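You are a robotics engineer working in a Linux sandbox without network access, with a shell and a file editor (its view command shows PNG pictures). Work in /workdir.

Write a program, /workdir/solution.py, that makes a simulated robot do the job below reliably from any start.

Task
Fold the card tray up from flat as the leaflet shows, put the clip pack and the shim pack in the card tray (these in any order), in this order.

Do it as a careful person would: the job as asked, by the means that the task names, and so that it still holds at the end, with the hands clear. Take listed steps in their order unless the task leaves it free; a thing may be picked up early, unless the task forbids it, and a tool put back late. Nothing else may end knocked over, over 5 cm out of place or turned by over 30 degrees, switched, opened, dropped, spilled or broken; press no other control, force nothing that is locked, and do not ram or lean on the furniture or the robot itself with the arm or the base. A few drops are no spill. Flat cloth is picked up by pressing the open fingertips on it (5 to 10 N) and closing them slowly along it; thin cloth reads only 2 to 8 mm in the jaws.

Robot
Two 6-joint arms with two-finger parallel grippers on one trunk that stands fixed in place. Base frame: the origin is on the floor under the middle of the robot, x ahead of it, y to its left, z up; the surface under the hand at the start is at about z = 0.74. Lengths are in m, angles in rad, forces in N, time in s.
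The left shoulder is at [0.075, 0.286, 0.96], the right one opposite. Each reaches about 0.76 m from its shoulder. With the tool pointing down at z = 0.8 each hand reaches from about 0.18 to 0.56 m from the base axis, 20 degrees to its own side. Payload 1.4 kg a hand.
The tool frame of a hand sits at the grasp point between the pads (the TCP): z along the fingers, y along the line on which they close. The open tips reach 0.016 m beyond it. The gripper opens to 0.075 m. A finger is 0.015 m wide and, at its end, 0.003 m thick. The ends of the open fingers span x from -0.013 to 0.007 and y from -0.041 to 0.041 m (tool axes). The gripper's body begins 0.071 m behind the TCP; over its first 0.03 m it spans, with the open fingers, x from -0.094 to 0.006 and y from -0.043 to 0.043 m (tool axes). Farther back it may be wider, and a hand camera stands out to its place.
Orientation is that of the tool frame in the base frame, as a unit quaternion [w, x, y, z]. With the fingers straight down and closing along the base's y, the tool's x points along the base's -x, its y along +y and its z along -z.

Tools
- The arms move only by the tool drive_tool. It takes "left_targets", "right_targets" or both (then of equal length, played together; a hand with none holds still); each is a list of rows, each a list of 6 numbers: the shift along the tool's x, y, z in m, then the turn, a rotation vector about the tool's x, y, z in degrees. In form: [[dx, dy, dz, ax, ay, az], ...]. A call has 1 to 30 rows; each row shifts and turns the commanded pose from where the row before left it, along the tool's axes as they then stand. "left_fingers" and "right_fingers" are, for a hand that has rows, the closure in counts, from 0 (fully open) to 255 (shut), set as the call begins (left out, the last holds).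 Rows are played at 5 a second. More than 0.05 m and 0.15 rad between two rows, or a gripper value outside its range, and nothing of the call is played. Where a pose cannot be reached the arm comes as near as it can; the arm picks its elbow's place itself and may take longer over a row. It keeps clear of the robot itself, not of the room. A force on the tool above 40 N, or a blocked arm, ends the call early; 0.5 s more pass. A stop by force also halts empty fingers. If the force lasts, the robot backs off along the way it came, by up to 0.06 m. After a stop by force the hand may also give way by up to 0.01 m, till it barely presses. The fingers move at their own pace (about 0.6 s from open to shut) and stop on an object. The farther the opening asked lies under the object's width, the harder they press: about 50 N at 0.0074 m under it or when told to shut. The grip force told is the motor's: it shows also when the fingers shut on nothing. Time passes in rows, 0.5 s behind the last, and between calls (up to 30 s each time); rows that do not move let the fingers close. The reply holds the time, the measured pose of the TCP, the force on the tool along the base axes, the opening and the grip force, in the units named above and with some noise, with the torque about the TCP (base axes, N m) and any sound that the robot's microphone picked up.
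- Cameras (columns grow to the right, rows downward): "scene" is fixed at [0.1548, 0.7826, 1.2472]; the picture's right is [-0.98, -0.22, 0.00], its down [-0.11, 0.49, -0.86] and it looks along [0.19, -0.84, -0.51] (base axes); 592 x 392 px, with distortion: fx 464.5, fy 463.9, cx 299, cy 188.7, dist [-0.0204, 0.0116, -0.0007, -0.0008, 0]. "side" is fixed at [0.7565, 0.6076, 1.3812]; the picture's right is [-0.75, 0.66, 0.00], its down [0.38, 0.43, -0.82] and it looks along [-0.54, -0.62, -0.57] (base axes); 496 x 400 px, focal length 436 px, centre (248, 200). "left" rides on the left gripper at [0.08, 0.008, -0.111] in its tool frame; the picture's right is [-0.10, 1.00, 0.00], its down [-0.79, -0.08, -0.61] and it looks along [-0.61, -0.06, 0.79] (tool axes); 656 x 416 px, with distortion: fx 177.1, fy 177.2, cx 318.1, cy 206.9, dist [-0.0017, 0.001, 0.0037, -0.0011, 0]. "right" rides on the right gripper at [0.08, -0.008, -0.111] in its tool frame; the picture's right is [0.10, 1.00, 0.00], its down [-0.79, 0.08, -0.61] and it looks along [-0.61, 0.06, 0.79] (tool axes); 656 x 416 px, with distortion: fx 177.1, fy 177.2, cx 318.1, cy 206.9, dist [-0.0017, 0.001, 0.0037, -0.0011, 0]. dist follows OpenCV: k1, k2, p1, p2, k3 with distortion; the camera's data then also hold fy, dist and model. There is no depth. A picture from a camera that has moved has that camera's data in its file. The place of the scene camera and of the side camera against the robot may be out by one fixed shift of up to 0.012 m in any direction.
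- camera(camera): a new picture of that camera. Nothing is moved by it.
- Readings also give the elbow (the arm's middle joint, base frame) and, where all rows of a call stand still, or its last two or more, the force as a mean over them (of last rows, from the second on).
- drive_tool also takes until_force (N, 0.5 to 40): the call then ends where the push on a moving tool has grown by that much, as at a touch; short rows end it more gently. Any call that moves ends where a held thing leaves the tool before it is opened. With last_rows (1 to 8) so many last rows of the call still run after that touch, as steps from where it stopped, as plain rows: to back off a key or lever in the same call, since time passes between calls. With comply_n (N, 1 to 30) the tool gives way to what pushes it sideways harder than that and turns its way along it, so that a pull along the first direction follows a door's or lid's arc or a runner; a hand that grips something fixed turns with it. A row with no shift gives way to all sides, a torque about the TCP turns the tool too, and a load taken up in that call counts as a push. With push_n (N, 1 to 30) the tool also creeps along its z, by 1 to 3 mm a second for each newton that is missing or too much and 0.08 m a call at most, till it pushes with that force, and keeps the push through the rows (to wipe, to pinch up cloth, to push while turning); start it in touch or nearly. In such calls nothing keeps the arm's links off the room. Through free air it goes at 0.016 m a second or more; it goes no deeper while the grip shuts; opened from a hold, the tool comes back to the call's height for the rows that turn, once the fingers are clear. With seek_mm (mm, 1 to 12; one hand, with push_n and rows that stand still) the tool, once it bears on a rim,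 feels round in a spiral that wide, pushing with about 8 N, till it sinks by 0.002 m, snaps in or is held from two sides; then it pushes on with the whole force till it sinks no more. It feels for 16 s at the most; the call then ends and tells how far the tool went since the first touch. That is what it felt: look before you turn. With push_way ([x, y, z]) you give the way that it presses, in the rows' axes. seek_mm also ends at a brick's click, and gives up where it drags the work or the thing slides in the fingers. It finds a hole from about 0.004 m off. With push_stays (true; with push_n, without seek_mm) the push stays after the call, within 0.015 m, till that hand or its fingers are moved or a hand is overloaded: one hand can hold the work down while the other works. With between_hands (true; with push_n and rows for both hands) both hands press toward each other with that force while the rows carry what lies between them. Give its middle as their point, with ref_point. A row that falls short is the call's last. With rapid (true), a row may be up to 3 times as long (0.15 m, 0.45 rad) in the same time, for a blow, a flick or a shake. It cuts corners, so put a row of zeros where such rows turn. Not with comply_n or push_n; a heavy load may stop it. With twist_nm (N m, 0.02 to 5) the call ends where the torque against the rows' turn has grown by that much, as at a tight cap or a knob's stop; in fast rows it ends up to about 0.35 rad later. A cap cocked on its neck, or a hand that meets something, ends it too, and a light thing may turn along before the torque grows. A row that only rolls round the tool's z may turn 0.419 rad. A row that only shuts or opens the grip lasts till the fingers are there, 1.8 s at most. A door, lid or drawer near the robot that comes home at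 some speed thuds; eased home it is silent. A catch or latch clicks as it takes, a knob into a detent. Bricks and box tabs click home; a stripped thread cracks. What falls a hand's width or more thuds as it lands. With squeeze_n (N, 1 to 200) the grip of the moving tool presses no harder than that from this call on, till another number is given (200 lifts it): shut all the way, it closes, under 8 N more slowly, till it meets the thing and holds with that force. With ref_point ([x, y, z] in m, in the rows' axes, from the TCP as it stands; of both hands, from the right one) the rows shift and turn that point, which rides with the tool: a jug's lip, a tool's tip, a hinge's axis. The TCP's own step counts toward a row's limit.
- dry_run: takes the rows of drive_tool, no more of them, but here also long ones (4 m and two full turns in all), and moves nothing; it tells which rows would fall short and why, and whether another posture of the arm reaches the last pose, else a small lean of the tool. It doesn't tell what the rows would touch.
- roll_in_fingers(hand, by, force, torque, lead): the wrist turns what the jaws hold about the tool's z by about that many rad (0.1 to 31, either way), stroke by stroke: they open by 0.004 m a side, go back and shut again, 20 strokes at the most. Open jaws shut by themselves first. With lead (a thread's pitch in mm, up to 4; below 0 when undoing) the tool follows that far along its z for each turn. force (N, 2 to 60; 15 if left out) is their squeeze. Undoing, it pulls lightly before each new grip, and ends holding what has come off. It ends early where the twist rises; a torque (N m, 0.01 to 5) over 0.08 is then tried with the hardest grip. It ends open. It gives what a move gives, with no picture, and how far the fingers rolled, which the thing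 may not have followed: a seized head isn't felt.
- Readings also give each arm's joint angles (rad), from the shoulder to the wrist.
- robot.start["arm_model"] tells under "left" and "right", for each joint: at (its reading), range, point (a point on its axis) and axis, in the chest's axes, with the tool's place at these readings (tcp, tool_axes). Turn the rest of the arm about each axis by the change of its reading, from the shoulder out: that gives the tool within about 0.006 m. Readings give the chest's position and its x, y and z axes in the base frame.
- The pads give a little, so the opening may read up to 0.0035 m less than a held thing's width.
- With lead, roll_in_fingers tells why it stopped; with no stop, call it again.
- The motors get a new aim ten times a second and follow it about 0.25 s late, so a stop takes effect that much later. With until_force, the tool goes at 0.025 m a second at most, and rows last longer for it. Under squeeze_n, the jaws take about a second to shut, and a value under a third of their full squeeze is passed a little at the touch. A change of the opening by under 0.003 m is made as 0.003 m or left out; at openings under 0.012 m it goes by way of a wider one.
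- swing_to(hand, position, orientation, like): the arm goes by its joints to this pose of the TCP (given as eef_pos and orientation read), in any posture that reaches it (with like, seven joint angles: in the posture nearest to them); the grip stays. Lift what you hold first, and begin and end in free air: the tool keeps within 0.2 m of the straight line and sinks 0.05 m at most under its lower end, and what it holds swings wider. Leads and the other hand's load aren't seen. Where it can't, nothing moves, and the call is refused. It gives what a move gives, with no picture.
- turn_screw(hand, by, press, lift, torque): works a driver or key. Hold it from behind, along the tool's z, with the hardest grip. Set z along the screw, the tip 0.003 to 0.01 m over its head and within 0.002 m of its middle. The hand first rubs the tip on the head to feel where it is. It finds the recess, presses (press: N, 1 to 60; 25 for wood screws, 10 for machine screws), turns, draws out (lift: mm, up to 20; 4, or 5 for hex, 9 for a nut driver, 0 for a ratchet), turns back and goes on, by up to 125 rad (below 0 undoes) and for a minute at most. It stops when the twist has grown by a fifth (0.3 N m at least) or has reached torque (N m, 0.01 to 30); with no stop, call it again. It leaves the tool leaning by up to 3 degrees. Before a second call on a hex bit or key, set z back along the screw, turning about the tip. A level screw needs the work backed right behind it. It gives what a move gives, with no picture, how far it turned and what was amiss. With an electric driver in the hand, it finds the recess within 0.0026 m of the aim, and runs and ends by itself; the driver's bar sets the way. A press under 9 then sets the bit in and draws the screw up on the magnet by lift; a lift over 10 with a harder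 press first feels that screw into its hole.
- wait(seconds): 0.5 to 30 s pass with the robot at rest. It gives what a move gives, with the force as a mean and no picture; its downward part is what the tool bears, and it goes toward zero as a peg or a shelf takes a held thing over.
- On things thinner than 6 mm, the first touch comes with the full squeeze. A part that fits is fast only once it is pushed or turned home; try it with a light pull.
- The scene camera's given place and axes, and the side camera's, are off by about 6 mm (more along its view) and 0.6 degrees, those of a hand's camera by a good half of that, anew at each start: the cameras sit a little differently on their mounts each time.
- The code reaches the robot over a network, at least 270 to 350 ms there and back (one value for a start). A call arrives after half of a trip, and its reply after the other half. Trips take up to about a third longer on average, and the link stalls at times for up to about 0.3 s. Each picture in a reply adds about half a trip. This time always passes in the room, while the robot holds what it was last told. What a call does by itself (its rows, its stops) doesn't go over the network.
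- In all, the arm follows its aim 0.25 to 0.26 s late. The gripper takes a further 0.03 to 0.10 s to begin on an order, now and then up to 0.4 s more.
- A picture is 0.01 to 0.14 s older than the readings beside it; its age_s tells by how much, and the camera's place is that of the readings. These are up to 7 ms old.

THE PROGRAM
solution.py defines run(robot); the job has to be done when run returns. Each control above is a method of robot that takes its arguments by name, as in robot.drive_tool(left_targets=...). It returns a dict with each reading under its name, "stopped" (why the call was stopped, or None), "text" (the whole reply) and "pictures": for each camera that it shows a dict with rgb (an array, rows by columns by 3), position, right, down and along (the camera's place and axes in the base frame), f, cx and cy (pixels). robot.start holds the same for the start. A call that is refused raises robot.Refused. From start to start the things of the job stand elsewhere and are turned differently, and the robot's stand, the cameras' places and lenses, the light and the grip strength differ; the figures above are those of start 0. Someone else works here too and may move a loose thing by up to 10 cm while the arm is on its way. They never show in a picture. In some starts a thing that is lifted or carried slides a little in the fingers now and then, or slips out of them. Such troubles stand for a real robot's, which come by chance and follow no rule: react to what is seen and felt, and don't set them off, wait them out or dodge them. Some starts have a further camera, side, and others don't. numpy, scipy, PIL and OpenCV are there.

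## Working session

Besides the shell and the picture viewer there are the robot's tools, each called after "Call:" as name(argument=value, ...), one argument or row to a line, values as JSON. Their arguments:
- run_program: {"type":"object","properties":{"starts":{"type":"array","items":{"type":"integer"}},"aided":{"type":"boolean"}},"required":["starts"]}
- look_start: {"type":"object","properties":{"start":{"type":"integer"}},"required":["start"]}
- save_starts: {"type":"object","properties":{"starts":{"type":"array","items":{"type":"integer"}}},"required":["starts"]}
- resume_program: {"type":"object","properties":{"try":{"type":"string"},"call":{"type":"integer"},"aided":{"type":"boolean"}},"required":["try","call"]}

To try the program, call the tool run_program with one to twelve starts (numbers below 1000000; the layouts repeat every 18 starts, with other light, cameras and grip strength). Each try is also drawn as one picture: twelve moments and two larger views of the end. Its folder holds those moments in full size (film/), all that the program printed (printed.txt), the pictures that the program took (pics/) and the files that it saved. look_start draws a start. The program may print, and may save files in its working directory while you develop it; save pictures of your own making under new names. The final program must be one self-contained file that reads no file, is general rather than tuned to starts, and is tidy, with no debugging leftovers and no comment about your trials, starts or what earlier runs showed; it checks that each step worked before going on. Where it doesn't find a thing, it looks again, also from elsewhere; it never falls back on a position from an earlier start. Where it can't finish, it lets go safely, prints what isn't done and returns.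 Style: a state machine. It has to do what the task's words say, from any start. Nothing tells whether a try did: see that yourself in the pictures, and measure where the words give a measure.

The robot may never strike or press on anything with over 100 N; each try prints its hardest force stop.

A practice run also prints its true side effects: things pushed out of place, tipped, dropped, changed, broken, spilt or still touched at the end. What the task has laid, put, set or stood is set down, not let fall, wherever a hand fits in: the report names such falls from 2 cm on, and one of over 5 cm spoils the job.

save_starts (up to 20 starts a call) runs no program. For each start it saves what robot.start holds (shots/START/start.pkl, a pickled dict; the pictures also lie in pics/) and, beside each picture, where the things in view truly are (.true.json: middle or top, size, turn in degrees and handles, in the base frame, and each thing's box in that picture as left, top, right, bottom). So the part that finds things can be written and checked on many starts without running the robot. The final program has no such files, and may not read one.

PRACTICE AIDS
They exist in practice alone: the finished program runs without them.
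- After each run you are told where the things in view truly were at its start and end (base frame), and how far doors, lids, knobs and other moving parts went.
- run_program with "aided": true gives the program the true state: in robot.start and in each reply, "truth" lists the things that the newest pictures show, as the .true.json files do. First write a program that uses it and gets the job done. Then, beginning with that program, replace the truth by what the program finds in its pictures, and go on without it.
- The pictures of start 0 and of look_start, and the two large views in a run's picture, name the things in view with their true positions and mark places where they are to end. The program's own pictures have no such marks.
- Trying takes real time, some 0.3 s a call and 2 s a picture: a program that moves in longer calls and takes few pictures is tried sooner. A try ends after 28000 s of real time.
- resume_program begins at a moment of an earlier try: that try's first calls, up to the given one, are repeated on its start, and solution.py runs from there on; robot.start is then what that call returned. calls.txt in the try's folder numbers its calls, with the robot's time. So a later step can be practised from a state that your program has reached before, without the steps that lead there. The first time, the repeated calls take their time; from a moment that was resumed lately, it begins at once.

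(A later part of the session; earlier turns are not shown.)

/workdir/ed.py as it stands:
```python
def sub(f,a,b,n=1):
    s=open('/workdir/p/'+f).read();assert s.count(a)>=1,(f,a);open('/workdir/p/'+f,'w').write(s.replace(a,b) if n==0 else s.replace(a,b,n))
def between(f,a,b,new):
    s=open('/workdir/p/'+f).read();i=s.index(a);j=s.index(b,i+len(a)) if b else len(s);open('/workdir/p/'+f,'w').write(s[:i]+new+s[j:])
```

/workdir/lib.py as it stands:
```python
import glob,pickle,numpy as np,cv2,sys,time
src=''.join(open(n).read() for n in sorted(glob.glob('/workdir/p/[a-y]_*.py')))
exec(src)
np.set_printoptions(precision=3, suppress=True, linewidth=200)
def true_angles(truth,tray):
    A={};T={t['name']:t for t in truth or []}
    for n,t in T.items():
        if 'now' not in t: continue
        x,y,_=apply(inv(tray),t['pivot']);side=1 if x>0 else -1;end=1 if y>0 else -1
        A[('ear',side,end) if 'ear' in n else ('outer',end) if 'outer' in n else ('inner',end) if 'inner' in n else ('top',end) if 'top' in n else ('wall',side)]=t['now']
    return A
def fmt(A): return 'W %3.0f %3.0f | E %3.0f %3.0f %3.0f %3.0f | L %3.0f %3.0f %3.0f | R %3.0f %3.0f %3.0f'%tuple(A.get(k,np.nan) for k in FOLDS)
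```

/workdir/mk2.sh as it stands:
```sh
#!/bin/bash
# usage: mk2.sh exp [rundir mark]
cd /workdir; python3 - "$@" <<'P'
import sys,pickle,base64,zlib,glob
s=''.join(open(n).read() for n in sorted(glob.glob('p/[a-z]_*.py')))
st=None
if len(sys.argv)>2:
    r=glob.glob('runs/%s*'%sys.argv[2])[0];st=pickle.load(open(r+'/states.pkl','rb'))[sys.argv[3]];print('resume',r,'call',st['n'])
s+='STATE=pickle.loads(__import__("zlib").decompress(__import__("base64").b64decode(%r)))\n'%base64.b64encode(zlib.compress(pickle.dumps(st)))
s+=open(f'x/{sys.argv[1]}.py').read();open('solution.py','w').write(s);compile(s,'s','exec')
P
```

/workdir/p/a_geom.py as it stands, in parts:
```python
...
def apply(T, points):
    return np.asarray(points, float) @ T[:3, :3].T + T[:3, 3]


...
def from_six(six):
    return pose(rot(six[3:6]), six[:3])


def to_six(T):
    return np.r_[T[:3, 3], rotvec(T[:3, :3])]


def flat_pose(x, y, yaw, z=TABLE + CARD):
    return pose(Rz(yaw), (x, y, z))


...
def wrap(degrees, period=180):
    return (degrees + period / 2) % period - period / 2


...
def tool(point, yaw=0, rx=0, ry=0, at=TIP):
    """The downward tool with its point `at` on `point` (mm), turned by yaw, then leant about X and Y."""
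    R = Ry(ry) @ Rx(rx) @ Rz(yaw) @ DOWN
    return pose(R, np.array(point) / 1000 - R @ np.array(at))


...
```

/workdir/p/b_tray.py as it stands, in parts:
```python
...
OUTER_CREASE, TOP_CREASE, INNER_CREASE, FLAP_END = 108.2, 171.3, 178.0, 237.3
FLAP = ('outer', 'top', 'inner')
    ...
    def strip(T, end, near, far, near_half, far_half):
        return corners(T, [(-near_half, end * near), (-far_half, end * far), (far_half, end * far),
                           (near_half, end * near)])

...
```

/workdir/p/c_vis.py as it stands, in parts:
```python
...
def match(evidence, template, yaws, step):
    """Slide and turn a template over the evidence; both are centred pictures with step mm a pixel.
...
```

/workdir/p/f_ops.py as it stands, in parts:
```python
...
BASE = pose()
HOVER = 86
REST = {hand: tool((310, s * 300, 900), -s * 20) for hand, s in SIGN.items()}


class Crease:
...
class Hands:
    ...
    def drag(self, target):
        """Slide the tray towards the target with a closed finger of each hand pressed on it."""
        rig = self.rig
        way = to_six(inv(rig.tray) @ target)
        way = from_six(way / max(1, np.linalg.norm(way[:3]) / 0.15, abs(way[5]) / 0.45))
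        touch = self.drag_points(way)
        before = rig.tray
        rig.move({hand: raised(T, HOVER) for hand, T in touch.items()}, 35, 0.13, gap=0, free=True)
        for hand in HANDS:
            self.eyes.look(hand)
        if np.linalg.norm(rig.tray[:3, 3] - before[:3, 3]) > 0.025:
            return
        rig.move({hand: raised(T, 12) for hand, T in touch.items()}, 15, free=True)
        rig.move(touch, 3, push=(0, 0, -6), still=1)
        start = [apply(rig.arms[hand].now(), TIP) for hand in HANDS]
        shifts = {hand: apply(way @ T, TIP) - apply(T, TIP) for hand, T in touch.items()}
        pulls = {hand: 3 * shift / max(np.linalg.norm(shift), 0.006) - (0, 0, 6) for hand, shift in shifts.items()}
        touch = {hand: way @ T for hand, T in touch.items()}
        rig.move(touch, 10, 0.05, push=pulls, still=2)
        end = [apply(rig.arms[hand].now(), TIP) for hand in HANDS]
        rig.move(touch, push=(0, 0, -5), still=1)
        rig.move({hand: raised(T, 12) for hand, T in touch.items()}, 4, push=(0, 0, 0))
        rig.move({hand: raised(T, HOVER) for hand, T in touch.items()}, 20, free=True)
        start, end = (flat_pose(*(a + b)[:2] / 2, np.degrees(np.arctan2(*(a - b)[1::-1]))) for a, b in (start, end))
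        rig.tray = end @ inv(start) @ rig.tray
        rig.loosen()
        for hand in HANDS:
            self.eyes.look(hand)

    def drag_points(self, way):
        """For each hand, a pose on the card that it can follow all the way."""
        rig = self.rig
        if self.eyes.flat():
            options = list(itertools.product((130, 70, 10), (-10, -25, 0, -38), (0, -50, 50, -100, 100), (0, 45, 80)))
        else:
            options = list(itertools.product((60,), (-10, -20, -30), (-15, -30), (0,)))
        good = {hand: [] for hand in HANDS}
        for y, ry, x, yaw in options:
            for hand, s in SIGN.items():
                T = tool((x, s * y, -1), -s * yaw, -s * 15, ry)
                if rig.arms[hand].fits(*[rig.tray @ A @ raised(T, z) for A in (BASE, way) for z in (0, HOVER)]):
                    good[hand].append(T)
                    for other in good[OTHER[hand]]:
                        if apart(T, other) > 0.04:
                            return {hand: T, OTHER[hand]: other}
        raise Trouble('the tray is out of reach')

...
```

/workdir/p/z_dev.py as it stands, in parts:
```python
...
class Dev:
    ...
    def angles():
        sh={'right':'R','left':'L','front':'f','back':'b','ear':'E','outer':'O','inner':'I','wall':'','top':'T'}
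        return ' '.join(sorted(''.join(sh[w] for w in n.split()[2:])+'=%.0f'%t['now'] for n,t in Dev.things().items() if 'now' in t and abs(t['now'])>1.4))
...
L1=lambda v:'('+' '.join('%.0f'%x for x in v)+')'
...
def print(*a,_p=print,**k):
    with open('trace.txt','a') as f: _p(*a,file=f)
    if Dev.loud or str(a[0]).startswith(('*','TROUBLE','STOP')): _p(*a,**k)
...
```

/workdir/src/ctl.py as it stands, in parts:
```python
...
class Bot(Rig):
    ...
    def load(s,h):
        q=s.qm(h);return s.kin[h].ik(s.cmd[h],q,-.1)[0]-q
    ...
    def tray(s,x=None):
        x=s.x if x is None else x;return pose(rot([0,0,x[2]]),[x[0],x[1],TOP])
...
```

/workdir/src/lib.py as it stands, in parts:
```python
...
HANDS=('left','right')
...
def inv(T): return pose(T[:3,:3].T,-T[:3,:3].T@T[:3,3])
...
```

Call:
run_program(
  starts=[41,23],
  aided=true,
)

```text
start 41: the program ran to its end; ended at 2083 s after 961 calls; force stops 0; side effects: none; picture: runs/078_start41/film.png
truly, at the start (base frame, m): card tray middle [0.267, 0.202, 0.741], turned -54.0 degrees; clip pack middle [0.105, 0.507, 0.753], turned -159.0 degrees; card tray inside top [0.27, 0.204, 0.743], turned -54.0 degrees; shim pack middle [0.394, -0.097, 0.751], turned -63.0 degrees; card tray right front ear middle [0.267, 0.036, 0.741], turned to 0.0 degrees (shut 90.0, open 0.0); card tray right outer wall middle [0.348, 0.088, 0.741], turned to 0.0 degrees (shut 90.0, open 0.0); card tray right wall top middle [0.369, 0.06, 0.741], turned to 0.0 degrees (shut 90.0, open 0.0); card tray front wall middle [0.187, 0.144, 0.741], turned to 0.0 degrees (shut 90.0, open 0.0); card tray right inner wall middle [0.389, 0.032, 0.741], turned to 0.0 degrees (shut 90.0, open 0.0); card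 tray right back ear middle [0.424, 0.149, 0.741], turned to 0.0 degrees (shut 90.0, open 0.0); card tray back wall middle [0.346, 0.259, 0.741], turned to 0.0 degrees (shut 90.0, open 0.0); card tray left inner wall middle [0.144, 0.372, 0.741], turned to 0.0 degrees (shut 90.0, open 0.0); card tray left front ear middle [0.109, 0.255, 0.741], turned to 0.0 degrees (shut 90.0, open 0.0); card tray left outer wall middle [0.185, 0.315, 0.741], turned to 0.0 degrees (shut 90.0, open 0.0); card tray left wall top middle [0.164, 0.344, 0.741], turned to 0.0 degrees (shut 90.0, open 0.0); card tray left back ear middle [0.266, 0.368, 0.741], turned to 0.0 degrees (shut 90.0, open 0.0)
truly, at the end (base frame, m): card tray middle [0.401, 0.046, 0.741], turned -81.0 degrees; clip pack middle [0.105, 0.507, 0.753], turned -159.0 degrees; card tray inside top [0.404, 0.047, 0.743], turned -81.0 degrees; shim pack middle [0.564, -0.29, 0.751], turned -91.0 degrees; card tray left inner wall middle [0.367, 0.253, 0.742], turned to -0.0 degrees (shut 90.0, open 0.0); card tray left wall top middle [0.373, 0.219, 0.742], turned to 0.1 degrees (shut 90.0, open 0.0); card tray left front ear middle [0.339, 0.15, 0.777], turned to 75.7 degrees (shut 90.0, open 0.0); card tray left outer wall middle [0.378, 0.184, 0.742], turned to 0.0 degrees (shut 90.0, open 0.0); card tray left back ear middle [0.427, 0.165, 0.778], turned to 75.1 degrees (shut 90.0, open 0.0); card tray right front ear middle [0.35, -0.099, 0.771], turned to -0.9 degrees (shut 90.0, open 0.0); leaflet middle [0.468, 0.488, 0.873], turned -39.0 degrees; card tray right inner wall middle [0.434, -0.16, 0.742], turned to -0.0 degrees (shut 90.0, open 0.0); card tray right wall top middle [0.428, -0.126, 0.742],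 turned to 0.1 degrees (shut 90.0, open 0.0); card tray right outer wall middle [0.423, -0.092, 0.742], turned to 0.0 degrees (shut 90.0, open 0.0); card tray front wall middle [0.329, 0.035, 0.773], turned to 78.9 degrees (shut 90.0, open 0.0); card tray right back ear middle [0.497, -0.075, 0.77], turned to -4.6 degrees (shut 90.0, open 0.0)
truly, parts that move: card tray right front ear turns from 90 (shut) to 0 (open) degrees: 0 at the start, -14.6 to 0 on the way, -0.9 at the end; card tray right outer wall turns from 90 (shut) to 0 (open) degrees: 0 at the start, 0 to 0.1 on the way, 0 at the end; card tray right wall top turns from 90 (shut) to 0 (open) degrees: 0 at the start, 0 to 0.1 on the way, 0.1 at the end; card tray front wall turns from 90 (shut) to 0 (open) degrees: 0 at the start, 0 to 141.9 on the way, 78.9 at the end; card tray right inner wall turns from 90 (shut) to 0 (open) degrees: 0 at the start, 0 to 0 on the way, -0 at the end; card tray right back ear turns from 90 (shut) to 0 (open) degrees: 0 at the start, -16.5 to 0 on the way, -4.6 at the end; card tray back wall turns from 90 (shut) to 0 (open) degrees: 0 at the start, 0 to 142.4 on the way, 76.6 at the end; card tray left inner wall turns from 90 (shut) to 0 (open) degrees: 0 at the start, 0 to 0 on the way, -0 at the end
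TROUBLE fold ears: the right hand cannot reach
TROUBLE fold ears: the right hand cannot reach
TROUBLE fold ears: the right hand cannot reach
TROUBLE fold ears: the right hand cannot reach
TROUBLE fold ears: the right hand cannot reach
* Not done: the tray is not folded; the clip pack is not in the tray; the shim pack is not in the tray.

start 23: the program ran to its end; ended at 2689 s after 1245 calls; force stops 0; side effects: none; picture: runs/078_start23/film.png
truly, at the start (base frame, m): card tray middle [0.267, 0.202, 0.741], turned -54.0 degrees; clip pack middle [0.105, 0.507, 0.753], turned -159.0 degrees; card tray inside top [0.27, 0.204, 0.743], turned -54.0 degrees; shim pack middle [0.394, -0.097, 0.751], turned -63.0 degrees; card tray right front ear middle [0.267, 0.036, 0.741], turned to 0.0 degrees (shut 90.0, open 0.0); card tray right outer wall middle [0.348, 0.088, 0.741], turned to 0.0 degrees (shut 90.0, open 0.0); card tray right wall top middle [0.369, 0.06, 0.741], turned to 0.0 degrees (shut 90.0, open 0.0); card tray right inner wall middle [0.389, 0.032, 0.741], turned to 0.0 degrees (shut 90.0, open 0.0); card tray front wall middle [0.187, 0.144, 0.741], turned to 0.0 degrees (shut 90.0, open 0.0); card tray right back ear middle [0.424, 0.149, 0.741], turned to 0.0 degrees (shut 90.0, open 0.0); card tray left inner wall middle [0.144, 0.372, 0.741], turned to 0.0 degrees (shut 90.0, open 0.0); card tray back wall middle [0.346, 0.259, 0.741], turned to 0.0 degrees (shut 90.0, open 0.0); card tray left wall top middle [0.164, 0.344, 0.741], turned to 0.0 degrees (shut 90.0, open 0.0); card tray left front ear middle [0.109, 0.255, 0.741], turned to 0.0 degrees (shut 90.0, open 0.0); card tray left back ear middle [0.266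, 0.368, 0.741], turned to 0.0 degrees (shut 90.0, open 0.0); card tray left outer wall middle [0.185, 0.315, 0.741], turned to 0.0 degrees (shut 90.0, open 0.0)
truly, at the end (base frame, m): card tray middle [0.4, 0.054, 0.741], turned -85.0 degrees; clip pack middle [0.386, 0.099, 0.756], turned 95.0 degrees; card tray inside top [0.404, 0.054, 0.743], turned -85.0 degrees; shim pack middle [0.39, 0.01, 0.754], turned -85.0 degrees; card tray left wall top middle [0.39, 0.158, 0.805], turned to 82.4 degrees (shut 90.0, open 0.0); card tray left outer wall middle [0.39, 0.162, 0.773], turned to 89.6 degrees (shut 90.0, open 0.0); card tray left inner wall middle [0.391, 0.155, 0.774], turned to 96.9 degrees (shut 90.0, open 0.0); card tray left back ear middle [0.427, 0.162, 0.772], turned to 89.6 degrees (shut 90.0, open 0.0); leaflet middle [0.468, 0.488, 0.873], turned -39.0 degrees; card tray front wall middle [0.334, 0.048, 0.773], turned to 90.8 degrees (shut 90.0, open 0.0); card tray right wall top middle [0.409, -0.051, 0.805], turned to 80.6 degrees (shut 90.0, open 0.0); card tray right front ear middle [0.373, -0.054, 0.771], turned to 89.6 degrees (shut 90.0, open 0.0); card tray back wall middle [0.466, 0.06, 0.773], turned to 89.3 degrees (shut 90.0, open 0.0); card tray right outer wall middle [0.41, -0.055, 0.773], turned to 89.6 degrees (shut 90.0, open 0.0); card tray right inner wall middle [0.409, -0.047, 0.774], turned to 98.7 degrees (shut 90.0, open 0.0); card tray right back ear middle [0.446, -0.048, 0.772], turned to 89.6 degrees (shut 90.0, open 0.0)
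truly, parts that move: card tray right front ear turns from 90 (shut) to 0 (open) degrees: 0 at the start, -27.9 to 139.7 on the way, 89.6 at the end; card tray right outer wall turns from 90 (shut) to 0 (open) degrees: 0 at the start, -0.1 to 90.4 on the way, 89.6 at the end; card tray right wall top turns from 90 (shut) to 0 (open) degrees: 0 at the start, 0 to 99.4 on the way, 80.6 at the end; card tray right inner wall turns from 90 (shut) to 0 (open) degrees: 0 at the start, -0.2 to 109.9 on the way, 98.7 at the end; card tray front wall turns from 90 (shut) to 0 (open) degrees: 0 at the start, 0 to 147 on the way, 90.8 at the end; card tray right back ear turns from 90 (shut) to 0 (open) degrees: 0 at the start, -7.7 to 139.5 on the way, 89.6 at the end; card tray left inner wall turns from 90 (shut) to 0 (open) degrees: 0 at the start, -0.4 to 107.4 on the way, 96.9 at the end; card tray back wall turns from 90 (shut) to 0 (open) degrees: 0 at the start, -0.1 to 138.6 on the way, 89.3 at the end
TROUBLE fold ears: the right hand cannot reach
TROUBLE fold ears: the right hand cannot reach
TROUBLE fold ears: the right hand cannot reach
* The tray is folded and both packs are in it.
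```

```bash
cd /workdir && for r in 078_start41 078_start23; do grep -E '^(MARK|M |TROUBLE|STOP|  !|see|slid|grip \()' runs/$r/trace.txt | grep -v 'MARK inspect' | sed -E 's/off\(.*//; s/ W.*<- T//' | cut -c1-110 | awk '/^MARK/{printf "\n%s %s ",$2,$3;next}{printf "| %s",$0}' | cut -c1-200; echo; done
```

```text
survey0 () 
park14 ('shim | see shim pack m9 (397 -91 736 29) T(394 -97 740 27 0) 17 r p(-65 -323 90) e(-1 0 2) F(-4 0 -1) w75.0 |  tray(2| see shim pack m9 (397 -89 737 30) T(394 -97 740 27 0) 19 r p(-61 -323 38
centre35 () 
centre47 () 
centre59 () 
calibrate71 () | M 110 W 0 0 E 0 0 0 0 L 0 0 0 R 0 0 0 tray(404 41 6) 
tip_wall110 (-1,) | M 133 W 3 0 E 0 0 0 0 L 0 0 0 R 0 0 0 tray(406 42 7) 
tip_wall133 (-1,) | M 158 W 9 0 E 0 0 0 0 L 0 0 0 R 0 0 0 tray(407 43 8) 
tip_wall158 (-1,) | M 184 W 30 0 E 0 0 0 0 L 0 0 0 R 0 0 0 tray(404 42 8) 
raise_wall184 (-1,) | M 216 W 82 0 E -1 -1 0 0 L 0 0 0 R 0 0 0 tray(407 44 9) 
tip_wall216 (1,) | M 240 W 82 4 E -1 -1 0 0 L 0 0 0 R 0 0 0 tray(403 42 10) 
centre240 () | M 262 W 82 4 E -1 -1 0 0 L 0 0 0 R 0 0 0 tray(403 42 10) 
centre262 () | M 284 W 82 4 E -1 -1 0 0 L 0 0 0 R 0 0 0 tray(403 42 10) 
centre284 () | M 306 W 82 4 E -1 -1 0 0 L 0 0 0 R 0 0 0 tray(403 42 10) 
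tip_wall306 (1,) | M 331 W 82 11 E -1 -1 0 0 L 0 0 0 R 0 0 0 tray(400 41 11) 
tip_wall331 (1,) | M 357 W 82 29 E -1 -1 0 0 L 0 0 0 R 0 0 0 tray(398 39 11) 
raise_wall357 (1,) | M 390 W 82 83 E -1 -1 -5 -5 L 0 0 0 R 0 0 0 tray(392 41 14) 
centre390 () | M 412 W 82 83 E -1 -1 -5 -5 L 0 0 0 R 0 0 0 tray(395 41 14) 
centre412 () | M 434 W 82 83 E -1 -1 -5 -5 L 0 0 0 R 0 0 0 tray(396 41 13) 
centre434 () | M 456 W 82 83 E -1 -1 -5 -5 L 0 0 0 R 0 0 0 tray(397 40 13) 
fold_ears456 (1,) | M 488 W 79 77 E 76 -1 76 -5 L 0 0 0 R 0 0 0 tray(397 40 13) 
centre488 () | M 510 W 79 77 E 76 -1 76 -5 L 0 0 0 R 0 0 0 tray(397 40 13) 
centre510 () | M 532 W 79 77 E 76 -1 76 -5 L 0 0 0 R 0 0 0 tray(397 40 13) 
centre532 () | M 554 W 79 77 E 76 -1 76 -5 L 0 0 0 R 0 0 0 tray(397 40 13) 
fold_ears554 (-1,) | TROUBLE fold ears: the right hand cannot reach
recover561 () | M 577 W 79 77 E 76 -1 75 -5 L 0 0 0 R 0 0 0 tray(397 43 13) 
centre577 () | M 599 W 79 77 E 76 -1 75 -5 L 0 0 0 R 0 0 0 tray(398 42 12) 
centre599 () | M 621 W 79 77 E 76 -1 75 -5 L 0 0 0 R 0 0 0 tray(398 42 12) 
centre621 () | M 643 W 79 77 E 76 -1 75 -5 L 0 0 0 R 0 0 0 tray(398 42 12) 
fold_ears643 (-1,) | TROUBLE fold ears: the right hand cannot reach
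recover650 () | M 666 W 79 77 E 76 -1 75 -5 L 0 0 0 R 0 0 0 tray(397 45 12) 
centre666 () | M 688 W 79 77 E 76 -1 75 -5 L 0 0 0 R 0 0 0 tray(398 45 12) 
centre688 () | M 710 W 79 77 E 76 -1 75 -5 L 0 0 0 R 0 0 0 tray(398 45 12) 
centre710 () | M 732 W 79 77 E 76 -1 75 -5 L 0 0 0 R 0 0 0 tray(398 45 12) 
fold_ears732 (-1,) | TROUBLE fold ears: the right hand cannot reach
recover739 () | M 755 W 79 77 E 76 -1 75 -5 L 0 0 0 R 0 0 0 tray(397 48 12) 
centre755 () | M 777 W 79 77 E 76 -1 75 -5 L 0 0 0 R 0 0 0 tray(398 47 12) 
centre777 () | M 799 W 79 77 E 76 -1 75 -5 L 0 0 0 R 0 0 0 tray(398 47 11) 
centre799 () | M 821 W 79 77 E 76 -1 75 -5 L 0 0 0 R 0 0 0 tray(399 46 11) 
fold_ears821 (-1,) | TROUBLE fold ears: the right hand cannot reach
recover828 () | M 844 W 79 77 E 76 -1 75 -5 L 0 0 0 R 0 0 0 tray(398 49 11) 
centre844 () | M 866 W 79 77 E 76 -1 75 -5 L 0 0 0 R 0 0 0 tray(399 48 11) 
centre866 () | M 888 W 79 77 E 76 -1 75 -5 L 0 0 0 R 0 0 0 tray(400 45 10) 
centre888 () | M 910 W 79 77 E 76 -1 75 -5 L 0 0 0 R 0 0 0 tray(400 45 10) 
fold_ears910 (-1,) | TROUBLE fold ears: the right hand cannot reach
recover917 () | M 933 W 79 77 E 76 -1 75 -5 L 0 0 0 R 0 0 0 tray(400 48 10) 
centre933 () | M 955 W 79 77 E 76 -1 75 -5 L 0 0 0 R 0 0 0 tray(401 46 9) 
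fold_ears955 (-1,) 
end (-1,) 


survey0 () 
park14 ('shim | see shim pack m9 (396 -92 736 29) T(394 -97 740 27 0) 17 r p(-66 -321 87) e(-1 3 0) F(-4 0 1) w75.0 |  tray(26| see shim pack m9 (395 -90 737 29) T(394 -97 740 27 0) 19 r p(-64 -320 37
centre35 () 
centre47 () 
centre59 () 
calibrate71 () | M 110 W 0 0 E 0 0 0 0 L 0 0 0 R 0 0 0 tray(404 46 7) 
tip_wall110 (-1,) | M 134 W 3 0 E 0 0 0 0 L 0 0 0 R 0 0 0 tray(410 47 9) 
tip_wall134 (-1,) | M 159 W 9 0 E 0 0 0 0 L 0 0 0 R 0 0 0 tray(408 46 9) 
tip_wall159 (-1,) | M 185 W 30 0 E 0 0 0 0 L 0 0 0 R 0 0 0 tray(404 44 8) 
raise_wall185 (-1,) | M 217 W 66 0 E -7 -7 0 0 L 0 0 0 R 0 0 0 tray(406 45 9) 
raise_wall217 (-1,) | M 248 W 87 0 E -12 -12 0 0 L 0 0 0 R 0 0 0 tray(406 45 9) 
tip_wall248 (1,) | M 273 W 87 8 E -12 -12 0 0 L 0 0 0 R 0 0 0 tray(403 44 10) 
centre273 () | M 295 W 87 8 E -12 -12 0 0 L 0 0 0 R 0 0 0 tray(403 44 10) 
centre295 () | M 317 W 87 8 E -12 -12 0 0 L 0 0 0 R 0 0 0 tray(403 44 10) 
centre317 () | M 339 W 87 8 E -12 -12 0 0 L 0 0 0 R 0 0 0 tray(403 44 10) 
tip_wall339 (1,) | M 365 W 87 27 E -12 -12 0 0 L 0 0 0 R 0 0 0 tray(403 43 10) 
centre365 () | M 387 W 87 27 E -12 -12 0 0 L 0 0 0 R 0 0 0 tray(403 43 10) 
centre387 () | M 409 W 87 27 E -12 -12 0 0 L 0 0 0 R 0 0 0 tray(403 43 10) 
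centre409 () | M 431 W 87 27 E -12 -12 0 0 L 0 0 0 R 0 0 0 tray(403 43 10) 
raise_wall431 (1,) | M 464 W 86 80 E -12 -12 -1 -1 L 0 0 0 R 0 0 0 tray(391 45 16) 
centre464 () | M 486 W 86 80 E -12 -12 -1 -1 L 0 0 0 R 0 0 0 tray(393 43 15) 
centre486 () | M 508 W 86 80 E -12 -12 -1 -1 L 0 0 0 R 0 0 0 tray(394 43 15) 
centre508 () | M 530 W 86 80 E -12 -12 -1 -1 L 0 0 0 R 0 0 0 tray(394 43 15) 
fold_ears530 (1,) | M 562 W 79 73 E 76 -12 75 -1 L 0 0 0 R 0 0 0 tray(394 43 15) 
centre562 () | M 584 W 79 73 E 76 -12 75 -1 L 0 0 0 R 0 0 0 tray(395 43 14) 
centre584 () | M 606 W 79 73 E 76 -12 75 -1 L 0 0 0 R 0 0 0 tray(396 42 14) 
centre606 () | M 628 W 79 73 E 76 -12 75 -1 L 0 0 0 R 0 0 0 tray(396 42 14) 
fold_ears628 (-1,) | TROUBLE fold ears: the right hand cannot reach
recover635 () | M 651 W 79 73 E 76 -12 75 -1 L 0 0 0 R 0 0 0 tray(396 44 14) 
centre651 () | M 673 W 79 73 E 76 -12 75 -1 L 0 0 0 R 0 0 0 tray(396 44 14) 
centre673 () | M 695 W 79 73 E 76 -12 75 -1 L 0 0 0 R 0 0 0 tray(396 44 14) 
centre695 () | M 717 W 79 73 E 76 -12 75 -1 L 0 0 0 R 0 0 0 tray(397 44 14) 
fold_ears717 (-1,) | TROUBLE fold ears: the right hand cannot reach
recover724 () | M 740 W 79 73 E 76 -12 75 -1 L 0 0 0 R 0 0 0 tray(396 47 14) 
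centre740 () | M 762 W 79 73 E 76 -12 75 -1 L 0 0 0 R 0 0 0 tray(398 44 13) 
centre762 () | M 784 W 79 73 E 76 -12 75 -1 L 0 0 0 R 0 0 0 tray(398 43 13) 
centre784 () | M 806 W 79 73 E 76 -12 75 -1 L 0 0 0 R 0 0 0 tray(398 43 13) 
fold_ears806 (-1,) | TROUBLE fold ears: the right hand cannot reach
recover813 () | M 829 W 79 73 E 76 -12 75 -1 L 0 0 0 R 0 0 0 tray(398 47 13) 
centre829 () | M 851 W 79 73 E 76 -12 75 -1 L 0 0 0 R 0 0 0 tray(399 45 12) 
centre851 () | M 873 W 79 73 E 76 -12 75 -1 L 0 0 0 R 0 0 0 tray(399 45 12) 
centre873 () | M 895 W 79 73 E 76 -12 75 -1 L 0 0 0 R 0 0 0 tray(400 44 12) 
fold_ears895 (-1,) | M 928 W 79 75 E 76 76 74 75 L 0 0 0 R 0 0 0 tray(399 44 12) 
centre928 () | M 950 W 79 75 E 75 71 74 75 L 0 0 0 R 0 0 0 tray(403 -19 9) 
lift_flap950 (1,) | M 988 W 78 74 E 76 71 75 75 L 24 1 9 R 0 0 0 tray(403 -19 9) 
roll_end988 (1,) 
grippedleft (1,) | slide 1027 l p(-6 102 15) e(0 -4 -1) F(-1 -1 9) w9.2 | LI=106 LO=90 LT=75 LbE=90 LfE=90 RbE=75 RfE=71 b=89 f=9|   ! 1028 heard: click, click| slide 1028 l p(-6 102 6) e(-0 -3 -6) F(
centre1043 () | M 1065 W 90 89 E 90 71 90 75 L 90 82 97 R 0 0 -0 tray(400 45 6) 
lift_flap1065 (-1,) | M 1104 W 87 87 E 90 76 90 75 L 90 82 97 R 18 8 11 tray(399 49 6) 
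roll_end1104 (-1,) 
grippedright (-1,) |   ! 1143 heard: click, click| slide 1143 r p(-2 -102 11) e(4 4 -5) F(0 2 8) w9.5 | LI=97 LO=90 LT=82 LbE=90 LfE=90 RI=100 RO=90 RT=81 RbE=90| M 1158 W 91 89 E 90 90 90 90 L 90 82 
stow1158 ('clip | slide (122 -44 0) 1159 l p(-48 243 159) e(-0 -0 2) F(4 0 -0) w74.8 | LI=97 LO=90 LT=82 LbE=90 RI=99 RO=90 RT=8| see clip pack m11 (79 507 737 113) T(105 507 740 -69 0) 1161 l p(-246 
stow1170 ('clip | slide (61 -51 0) 1171 l p(-45 244 159) e(3 0 2) F(-5 1 -2) w0.0 | LI=97 LO=90 LT=82 LbE=90 RI=99 RO=90 RT=81 R| see clip pack m10 (201 470 737 112) T(226 466 740 -70 0) 1173 l p(-134
stow1182 ('clip | see clip pack m13 (254 424 739 111) T(280 417 740 -70 0) 1185 l p(-85 370 93) e(3 -3 0) F(-0 -1 3) w75.0 | LI=| see clip pack m12 (254 424 739 111) T(280 417 740 -70 0) 1187 l p(-89 
stow1213 ('shim | see shim pack m7 (566 -294 736 -0) T(564 -309 740 -2 0) 1216 r p(140 -378 87) e(1 3 -0) F(-9 1 -1) w74.8 | LI=| see shim pack m6 (567 -292 736 0) T(564 -309 740 -2 0) 1218 r p(135 -3
end () 
```

```bash
cd /workdir && cat > dr.py <<'P'
from lib import *
d=pickle.load(open(glob.glob('runs/%s*'%sys.argv[1])[0]+'/log.pkl','rb'));a,b=map(int,sys.argv[2].split(':'))
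for e in d['log']:
    if a<=e['n']<=b and e['kind']!='inspect':
        tr=e.get('truth') or e.get('r',{}).get('truth');t=[t for t in tr or [] if t['name']=='card tray']
        s='' if not t else 'tray(%.0f %.0f %.0f)'%(*np.array(t[0]['centre'][:2])*1000,wrap(t[0]['yaw']+90))
        if e['kind']=='cam': print(e['n'],'cam',s);continue
        r=e['r'];print(e['n'],*['%s p(%.1f %.1f %.1f) F(%.0f %.0f %.0f)'%(h[0],*np.array(r[h+'_eef_pos'])*1000,*r[h+'_ft_force']) for h in HANDS],s)
P
python3 dr.py 078_start41 391:401; echo; python3 dr.py 078_start23 929:940;  grep -A4 'centre390' runs/078_start41/trace.txt
```

```text
391 l p(332.2 293.3 920.3) F(4 -1 0) r p(309.1 -312.6 920.7) F(3 0 -0) tray(392 41 14)
392 l p(351.3 83.8 851.8) F(-1 0 1) r p(390.0 -28.9 844.9) F(-5 -4 0) tray(392 41 14)
393 cam tray(392 41 14)
394 cam tray(392 41 14)
395 l p(354.5 82.8 777.1) F(-1 -1 2) r p(387.8 -31.4 769.6) F(-1 0 2) tray(392 41 14)
396 l p(346.4 89.3 765.1) F(-2 0 10) r p(384.3 -34.7 758.2) F(-1 0 10) tray(392 41 14)
397 l p(364.1 94.9 764.2) F(-7 1 6) r p(384.6 -34.2 758.4) F(3 2 5) tray(395 41 14)
398 l p(363.4 93.4 764.0) F(-4 1 7) r p(385.1 -34.3 758.3) F(2 1 5) tray(395 41 14)
399 l p(376.5 86.8 781.1) F(1 0 -2) r p(394.1 -30.5 772.3) F(-0 -1 -2) tray(395 41 14)
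400 l p(377.0 86.6 859.6) F(0 0 -3) r p(393.4 -30.9 847.1) F(-0 -1 -3) tray(395 41 14)
401 cam tray(395 41 14)

929 l p(332.9 292.4 920.9) F(3 -1 0) r p(309.3 -309.6 920.6) F(5 -0 1) tray(399 44 12)
930 l p(362.8 91.8 852.2) F(-1 0 2) r p(391.3 -29.2 846.3) F(-6 -4 1) tray(399 44 12)
931 cam tray(399 44 12)
932 cam tray(399 44 12)
933 l p(363.8 90.0 778.3) F(0 1 2) r p(390.6 -29.2 770.7) F(-0 0 2) tray(399 44 12)
934 l p(357.8 94.8 764.8) F(-0 0 11) r p(387.3 -31.8 758.2) F(0 -0 8) tray(399 44 12)
935 l p(367.4 16.8 767.8) F(-2 6 7) r p(385.1 -107.6 757.5) F(3 4 3) tray(403 -19 9)
936 l p(367.5 18.1 767.4) F(-2 2 6) r p(384.5 -105.7 758.2) F(3 0 4) tray(403 -19 9)
937 l p(372.9 15.0 781.8) F(0 1 -3) r p(391.8 -101.2 772.0) F(1 1 -2) tray(403 -19 9)
938 l p(374.2 15.7 858.0) F(0 -1 -3) r p(391.5 -100.7 848.6) F(0 0 -1) tray(403 -19 9)
939 cam tray(403 -19 9)
940 cam tray(403 -19 9)
MARK centre390 ()
look l 393 ok q0.94 a0.84 s1 tip (0 -1 0) tray(392 41 14) off(-12 9 2)
look r 394 ok q0.96 a0.87 s1 tip (1 -0 0) tray(392 41 14) off(-12 9 2)
look l 401 ok q0.95 a0.95 s0 tip (10 -3 -0) tray(395 41 14) off(-12 9 1)
look r 402 ok q0.97 a0.87 s0 tip (0 0 1) tray(395 41 14) off(-12 9 1)
```

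```bash
cd /workdir && cat > dr2.py <<'P'
from lib import *
rows=[]
for r in sys.argv[1:]:
  for rr in glob.glob('runs/%s*'%r):
    d=pickle.load(open(rr+'/log.pkl','rb'));S=pickle.load(open(rr+'/states.pkl','rb'));L={e['n']:e for e in d['log'] if e['kind'] not in('inspect',)}
    def tray(e):
        tr=e.get('truth') or e.get('r',{}).get('truth');t=[t for t in tr or [] if t['name']=='card tray']
        return flat_pose(*t[0]['centre'][:2],wrap(t[0]['yaw']+90)) if t else None
    for k,s in S.items():
        if not k.startswith('centre'): continue
        n=s['n'];c=[m for m in range(n+1,n+12) if m in L and L[m]['kind']=='cam']
        if len(c)<4: continue
        a,b=L[c[1]+2],L[c[2]-4]
        if a['kind']=='cam' or b['kind']=='cam': continue
        A,B=tray(L[c[1]]),tray(L[c[2]])
        if A is None or B is None: continue
        out=[]
        for h in HANDS:
            p,q=np.array(a['r'][h+'_eef_pos']),np.array(b['r'][h+'_eef_pos']);f=(q-p)[:2]*1000;t=(apply(B@inv(A),p)-p)[:2]*1000;u=f/np.linalg.norm(f)
            out.append('%s f%s lost %4.0f side %3.0f'%(h[0],L1(f).ljust(10),(f-t)@u,np.cross(u,t)))
        print(rr[5:],k.ljust(10),'flat' if max(s['eyes']['angles'].values())<4 else 'fold',*out)
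P
python3 dr2.py 075_start1 077_start1 078_start23 2>/dev/null | head -48
```

```text
(no output)
```

```bash
cd /workdir && python3 dr2.py 075_start1 077_start1 078_start23 2>&1 | tail -5
```

```text
Traceback (most recent call last):
  File "/workdir/dr2.py", line 20, in <module>
    out.append('%s f%s lost %4.0f side %3.0f'%(h[0],L1(f).ljust(10),(f-t)@u,np.cross(u,t)))
                                                    ^^
NameError: name 'L1' is not defined. Did you mean: 'L'?
```

```bash
cd /workdir && sed -i '2i L1=lambda v:"("+" ".join("%.0f"%x for x in v)+")"' dr2.py; python3 dr2.py 075_start1 077_start1 078_start23 2>/dev/null | head -44
```

```text
075_start14 centre27   flat l f(10 3)     lost    4 side  -2 r f(-18 -2)   lost    6 side   1
075_start11 centre36   flat l f(10 -77)   lost   18 side  -1 r f(-23 -73)  lost   13 side  -1
077_start12 centre27   flat l f(-6 15)    lost    4 side   1 r f(-15 14)   lost    2 side   2
077_start17 centre36   flat l f(-81 1)    lost   23 side  -3 r f(23 -57)   lost   10 side  -7
077_start17 centre48   flat l f(-87 -11)  lost   24 side  -3 r f(30 -38)   lost   10 side  -3
077_start17 centre60   flat l f(-22 -7)   lost    9 side   1 r f(7 -11)    lost    7 side  -3
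078_start23 centre35   flat l f(150 -142) lost   48 side   8 r f(59 -132)  lost   30 side   0
078_start23 centre47   flat l f(77 -59)   lost   19 side   4 r f(23 -80)   lost   24 side   2
078_start23 centre59   flat l f(19 -23)   lost   10 side  -0 r f(3 -22)    lost    6 side   1
```

```bash
cd /workdir && python3 - <<'P'
from ed import *
sub('f_ops.py',"        way = to_six(inv(rig.tray) @ target)\n","        way = to_six(inv(rig.tray) @ target) / DRAG_SHARE\n")
sub('f_ops.py',"HOVER = 86\n","HOVER = 86\n# The share of a pressing fingertip's way that the card follows.\nDRAG_SHARE = 0.8\n")
sub('f_ops.py',"        rig.tray = end @ inv(start) @ rig.tray\n","        rig.tray = rig.tray @ from_six(DRAG_SHARE * to_six(inv(rig.tray) @ end @ inv(start) @ rig.tray))\n")
sub('f_ops.py',"product((60,), (-10, -20, -30), (-15, -30), (0,))","product((190, 60), (-10, -20, -30), (-15, -30), (0,))")
sub('f_ops.py',"""                T = tool((x, s * y, -1), -s * yaw, -s * 15, ry)
                if rig""","""                if y > OUTER_CREASE and sum(self.eyes.angles[part, s] for part in FLAP) > 8:
                    continue
                T = tool((x, s * y, -1), -s * yaw, -s * 15, ry)
                if rig""")
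P
./mk2.sh all 078_start41 centre390
```

```text
resume runs/078_start41 call 390
```

Call:
resume_program(
  try="078_start41",
  call=390,
  aided=true,
)

```text
start 41: the program ran to its end; ended at 1819 s after 424 calls; force stops 0; side effects: none; picture: runs/079_start41/film.png
truly, at the start (base frame, m): card tray middle [0.267, 0.202, 0.741], turned -54.0 degrees; clip pack middle [0.105, 0.507, 0.753], turned -159.0 degrees; card tray inside top [0.27, 0.204, 0.743], turned -54.0 degrees; shim pack middle [0.394, -0.097, 0.751], turned -63.0 degrees; card tray right front ear middle [0.267, 0.036, 0.741], turned to 0.0 degrees (shut 90.0, open 0.0); card tray right outer wall middle [0.348, 0.088, 0.741], turned to 0.0 degrees (shut 90.0, open 0.0); card tray right wall top middle [0.369, 0.06, 0.741], turned to 0.0 degrees (shut 90.0, open 0.0); card tray front wall middle [0.187, 0.144, 0.741], turned to 0.0 degrees (shut 90.0, open 0.0); card tray right inner wall middle [0.389, 0.032, 0.741], turned to 0.0 degrees (shut 90.0, open 0.0); card tray right back ear middle [0.424, 0.149, 0.741], turned to 0.0 degrees (shut 90.0, open 0.0); card tray back wall middle [0.346, 0.259, 0.741], turned to 0.0 degrees (shut 90.0, open 0.0); card tray left inner wall middle [0.144, 0.372, 0.741], turned to 0.0 degrees (shut 90.0, open 0.0); card tray left front ear middle [0.109, 0.255, 0.741], turned to 0.0 degrees (shut 90.0, open 0.0); card tray left outer wall middle [0.185, 0.315, 0.741], turned to 0.0 degrees (shut 90.0, open 0.0); card tray left wall top middle [0.164, 0.344, 0.741], turned to 0.0 degrees (shut 90.0, open 0.0); card tray left back ear middle [0.266, 0.368, 0.741], turned to 0.0 degrees (shut 90.0, open 0.0)
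truly, at the end (base frame, m): card tray middle [0.404, 0.048, 0.741], turned -84.0 degrees; clip pack middle [0.39, 0.092, 0.756], turned 96.0 degrees; card tray inside top [0.408, 0.049, 0.743], turned -84.0 degrees; shim pack middle [0.393, 0.002, 0.754], turned -83.0 degrees; card tray left wall top middle [0.394, 0.153, 0.805], turned to 80.9 degrees (shut 90.0, open 0.0); card tray left front ear middle [0.358, 0.149, 0.771], turned to 89.6 degrees (shut 90.0, open 0.0); card tray left outer wall middle [0.394, 0.156, 0.773], turned to 89.6 degrees (shut 90.0, open 0.0); card tray left inner wall middle [0.394, 0.149, 0.774], turned to 98.3 degrees (shut 90.0, open 0.0); card tray left back ear middle [0.43, 0.156, 0.772], turned to 89.6 degrees (shut 90.0, open 0.0); leaflet middle [0.468, 0.488, 0.873], turned -39.0 degrees; card tray front wall middle [0.339, 0.042, 0.773], turned to 90.7 degrees (shut 90.0, open 0.0); card tray right wall top middle [0.415, -0.056, 0.805], turned to 80.7 degrees (shut 90.0, open 0.0); card tray right front ear middle [0.379, -0.06, 0.771], turned to 89.6 degrees (shut 90.0, open 0.0); card tray right outer wall middle [0.415, -0.06, 0.773], turned to 89.6 degrees (shut 90.0, open 0.0); card tray right inner wall middle [0.415, -0.053, 0.774], turned to 98.6 degrees (shut 90.0, open 0.0); card tray back wall middle [0.47, 0.055, 0.773], turned to 90.3 degrees (shut 90.0, open 0.0)
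truly, parts that move: card tray right front ear turns from 90 (shut) to 0 (open) degrees: 0 at the start, -14.6 to 140.9 on the way, 89.6 at the end; card tray right outer wall turns from 90 (shut) to 0 (open) degrees: 0 at the start, -0.5 to 90.4 on the way, 89.6 at the end; card tray right wall top turns from 90 (shut) to 0 (open) degrees: 0 at the start, -0.1 to 99.7 on the way, 80.7 at the end; card tray front wall turns from 90 (shut) to 0 (open) degrees: 0 at the start, 0 to 141.9 on the way, 90.7 at the end; card tray right inner wall turns from 90 (shut) to 0 (open) degrees: 0 at the start, -0.2 to 106.8 on the way, 98.6 at the end; card tray right back ear turns from 90 (shut) to 0 (open) degrees: 0 at the start, -16.5 to 135.5 on the way, 89.6 at the end; card tray back wall turns from 90 (shut) to 0 (open) degrees: 0 at the start, 0 to 142.4 on the way, 90.3 at the end; card tray left inner wall turns from 90 (shut) to 0 (open) degrees: 0 at the start, -0.3 to 108.9 on the way, 98.3 at the end
* The tray is folded and both packs are in it.
```

```bash
cd /workdir && cat > sm.py <<'P'
import sys,glob,re
ab=dict(survey='S',search='SEARCH',centre='c',calibrate='cal',park='park',tip_wall='tip',raise_wall='wall',fold_ears='ear',lift_flap='lift',roll_end='roll',stow='stow',recover='RECOVER')
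for r in sys.argv[1:]:
  for rr in sorted(glob.glob('runs/%s*'%r)):
    out=[];fails=0
    for l in open(rr+'/trace.txt'):
        m=re.match(r'MARK ([a-z_]+)(\d+) (.*)',l)
        if m and m[1] in ab: out.append(ab[m[1]]+{'(1,)':'+','(-1,)':'-'}.get(m[3].strip(),re.sub(r"[(),']| pack",'',m[3].strip())[:1].upper()))
        elif l.startswith(('TROUBLE','STOP')): out.append('['+l.strip()[:70]+']')
        elif l.startswith('  !'): out.append('{'+l[4:].strip()[:50].replace('heard: ','')+'}' if 'click' not in l else '*'*l.count('click'))
        elif l.startswith('slide ('): out.append('SLIDE')
        elif 'FAILED' in l: fails+=1
        elif l.startswith('* '): out.append('OK' if 'both' in l else 'FAIL')
    print(rr[5:],' '.join(out),'lookfail',fails)
P
python3 sm.py 079; ./mk2.sh all
```

```text
079_start41 c ear+ ear- c lift+ roll+ ** c c lift- roll- ** stowC SLIDE stowC SLIDE stowC stowS OK lookfail 0
```

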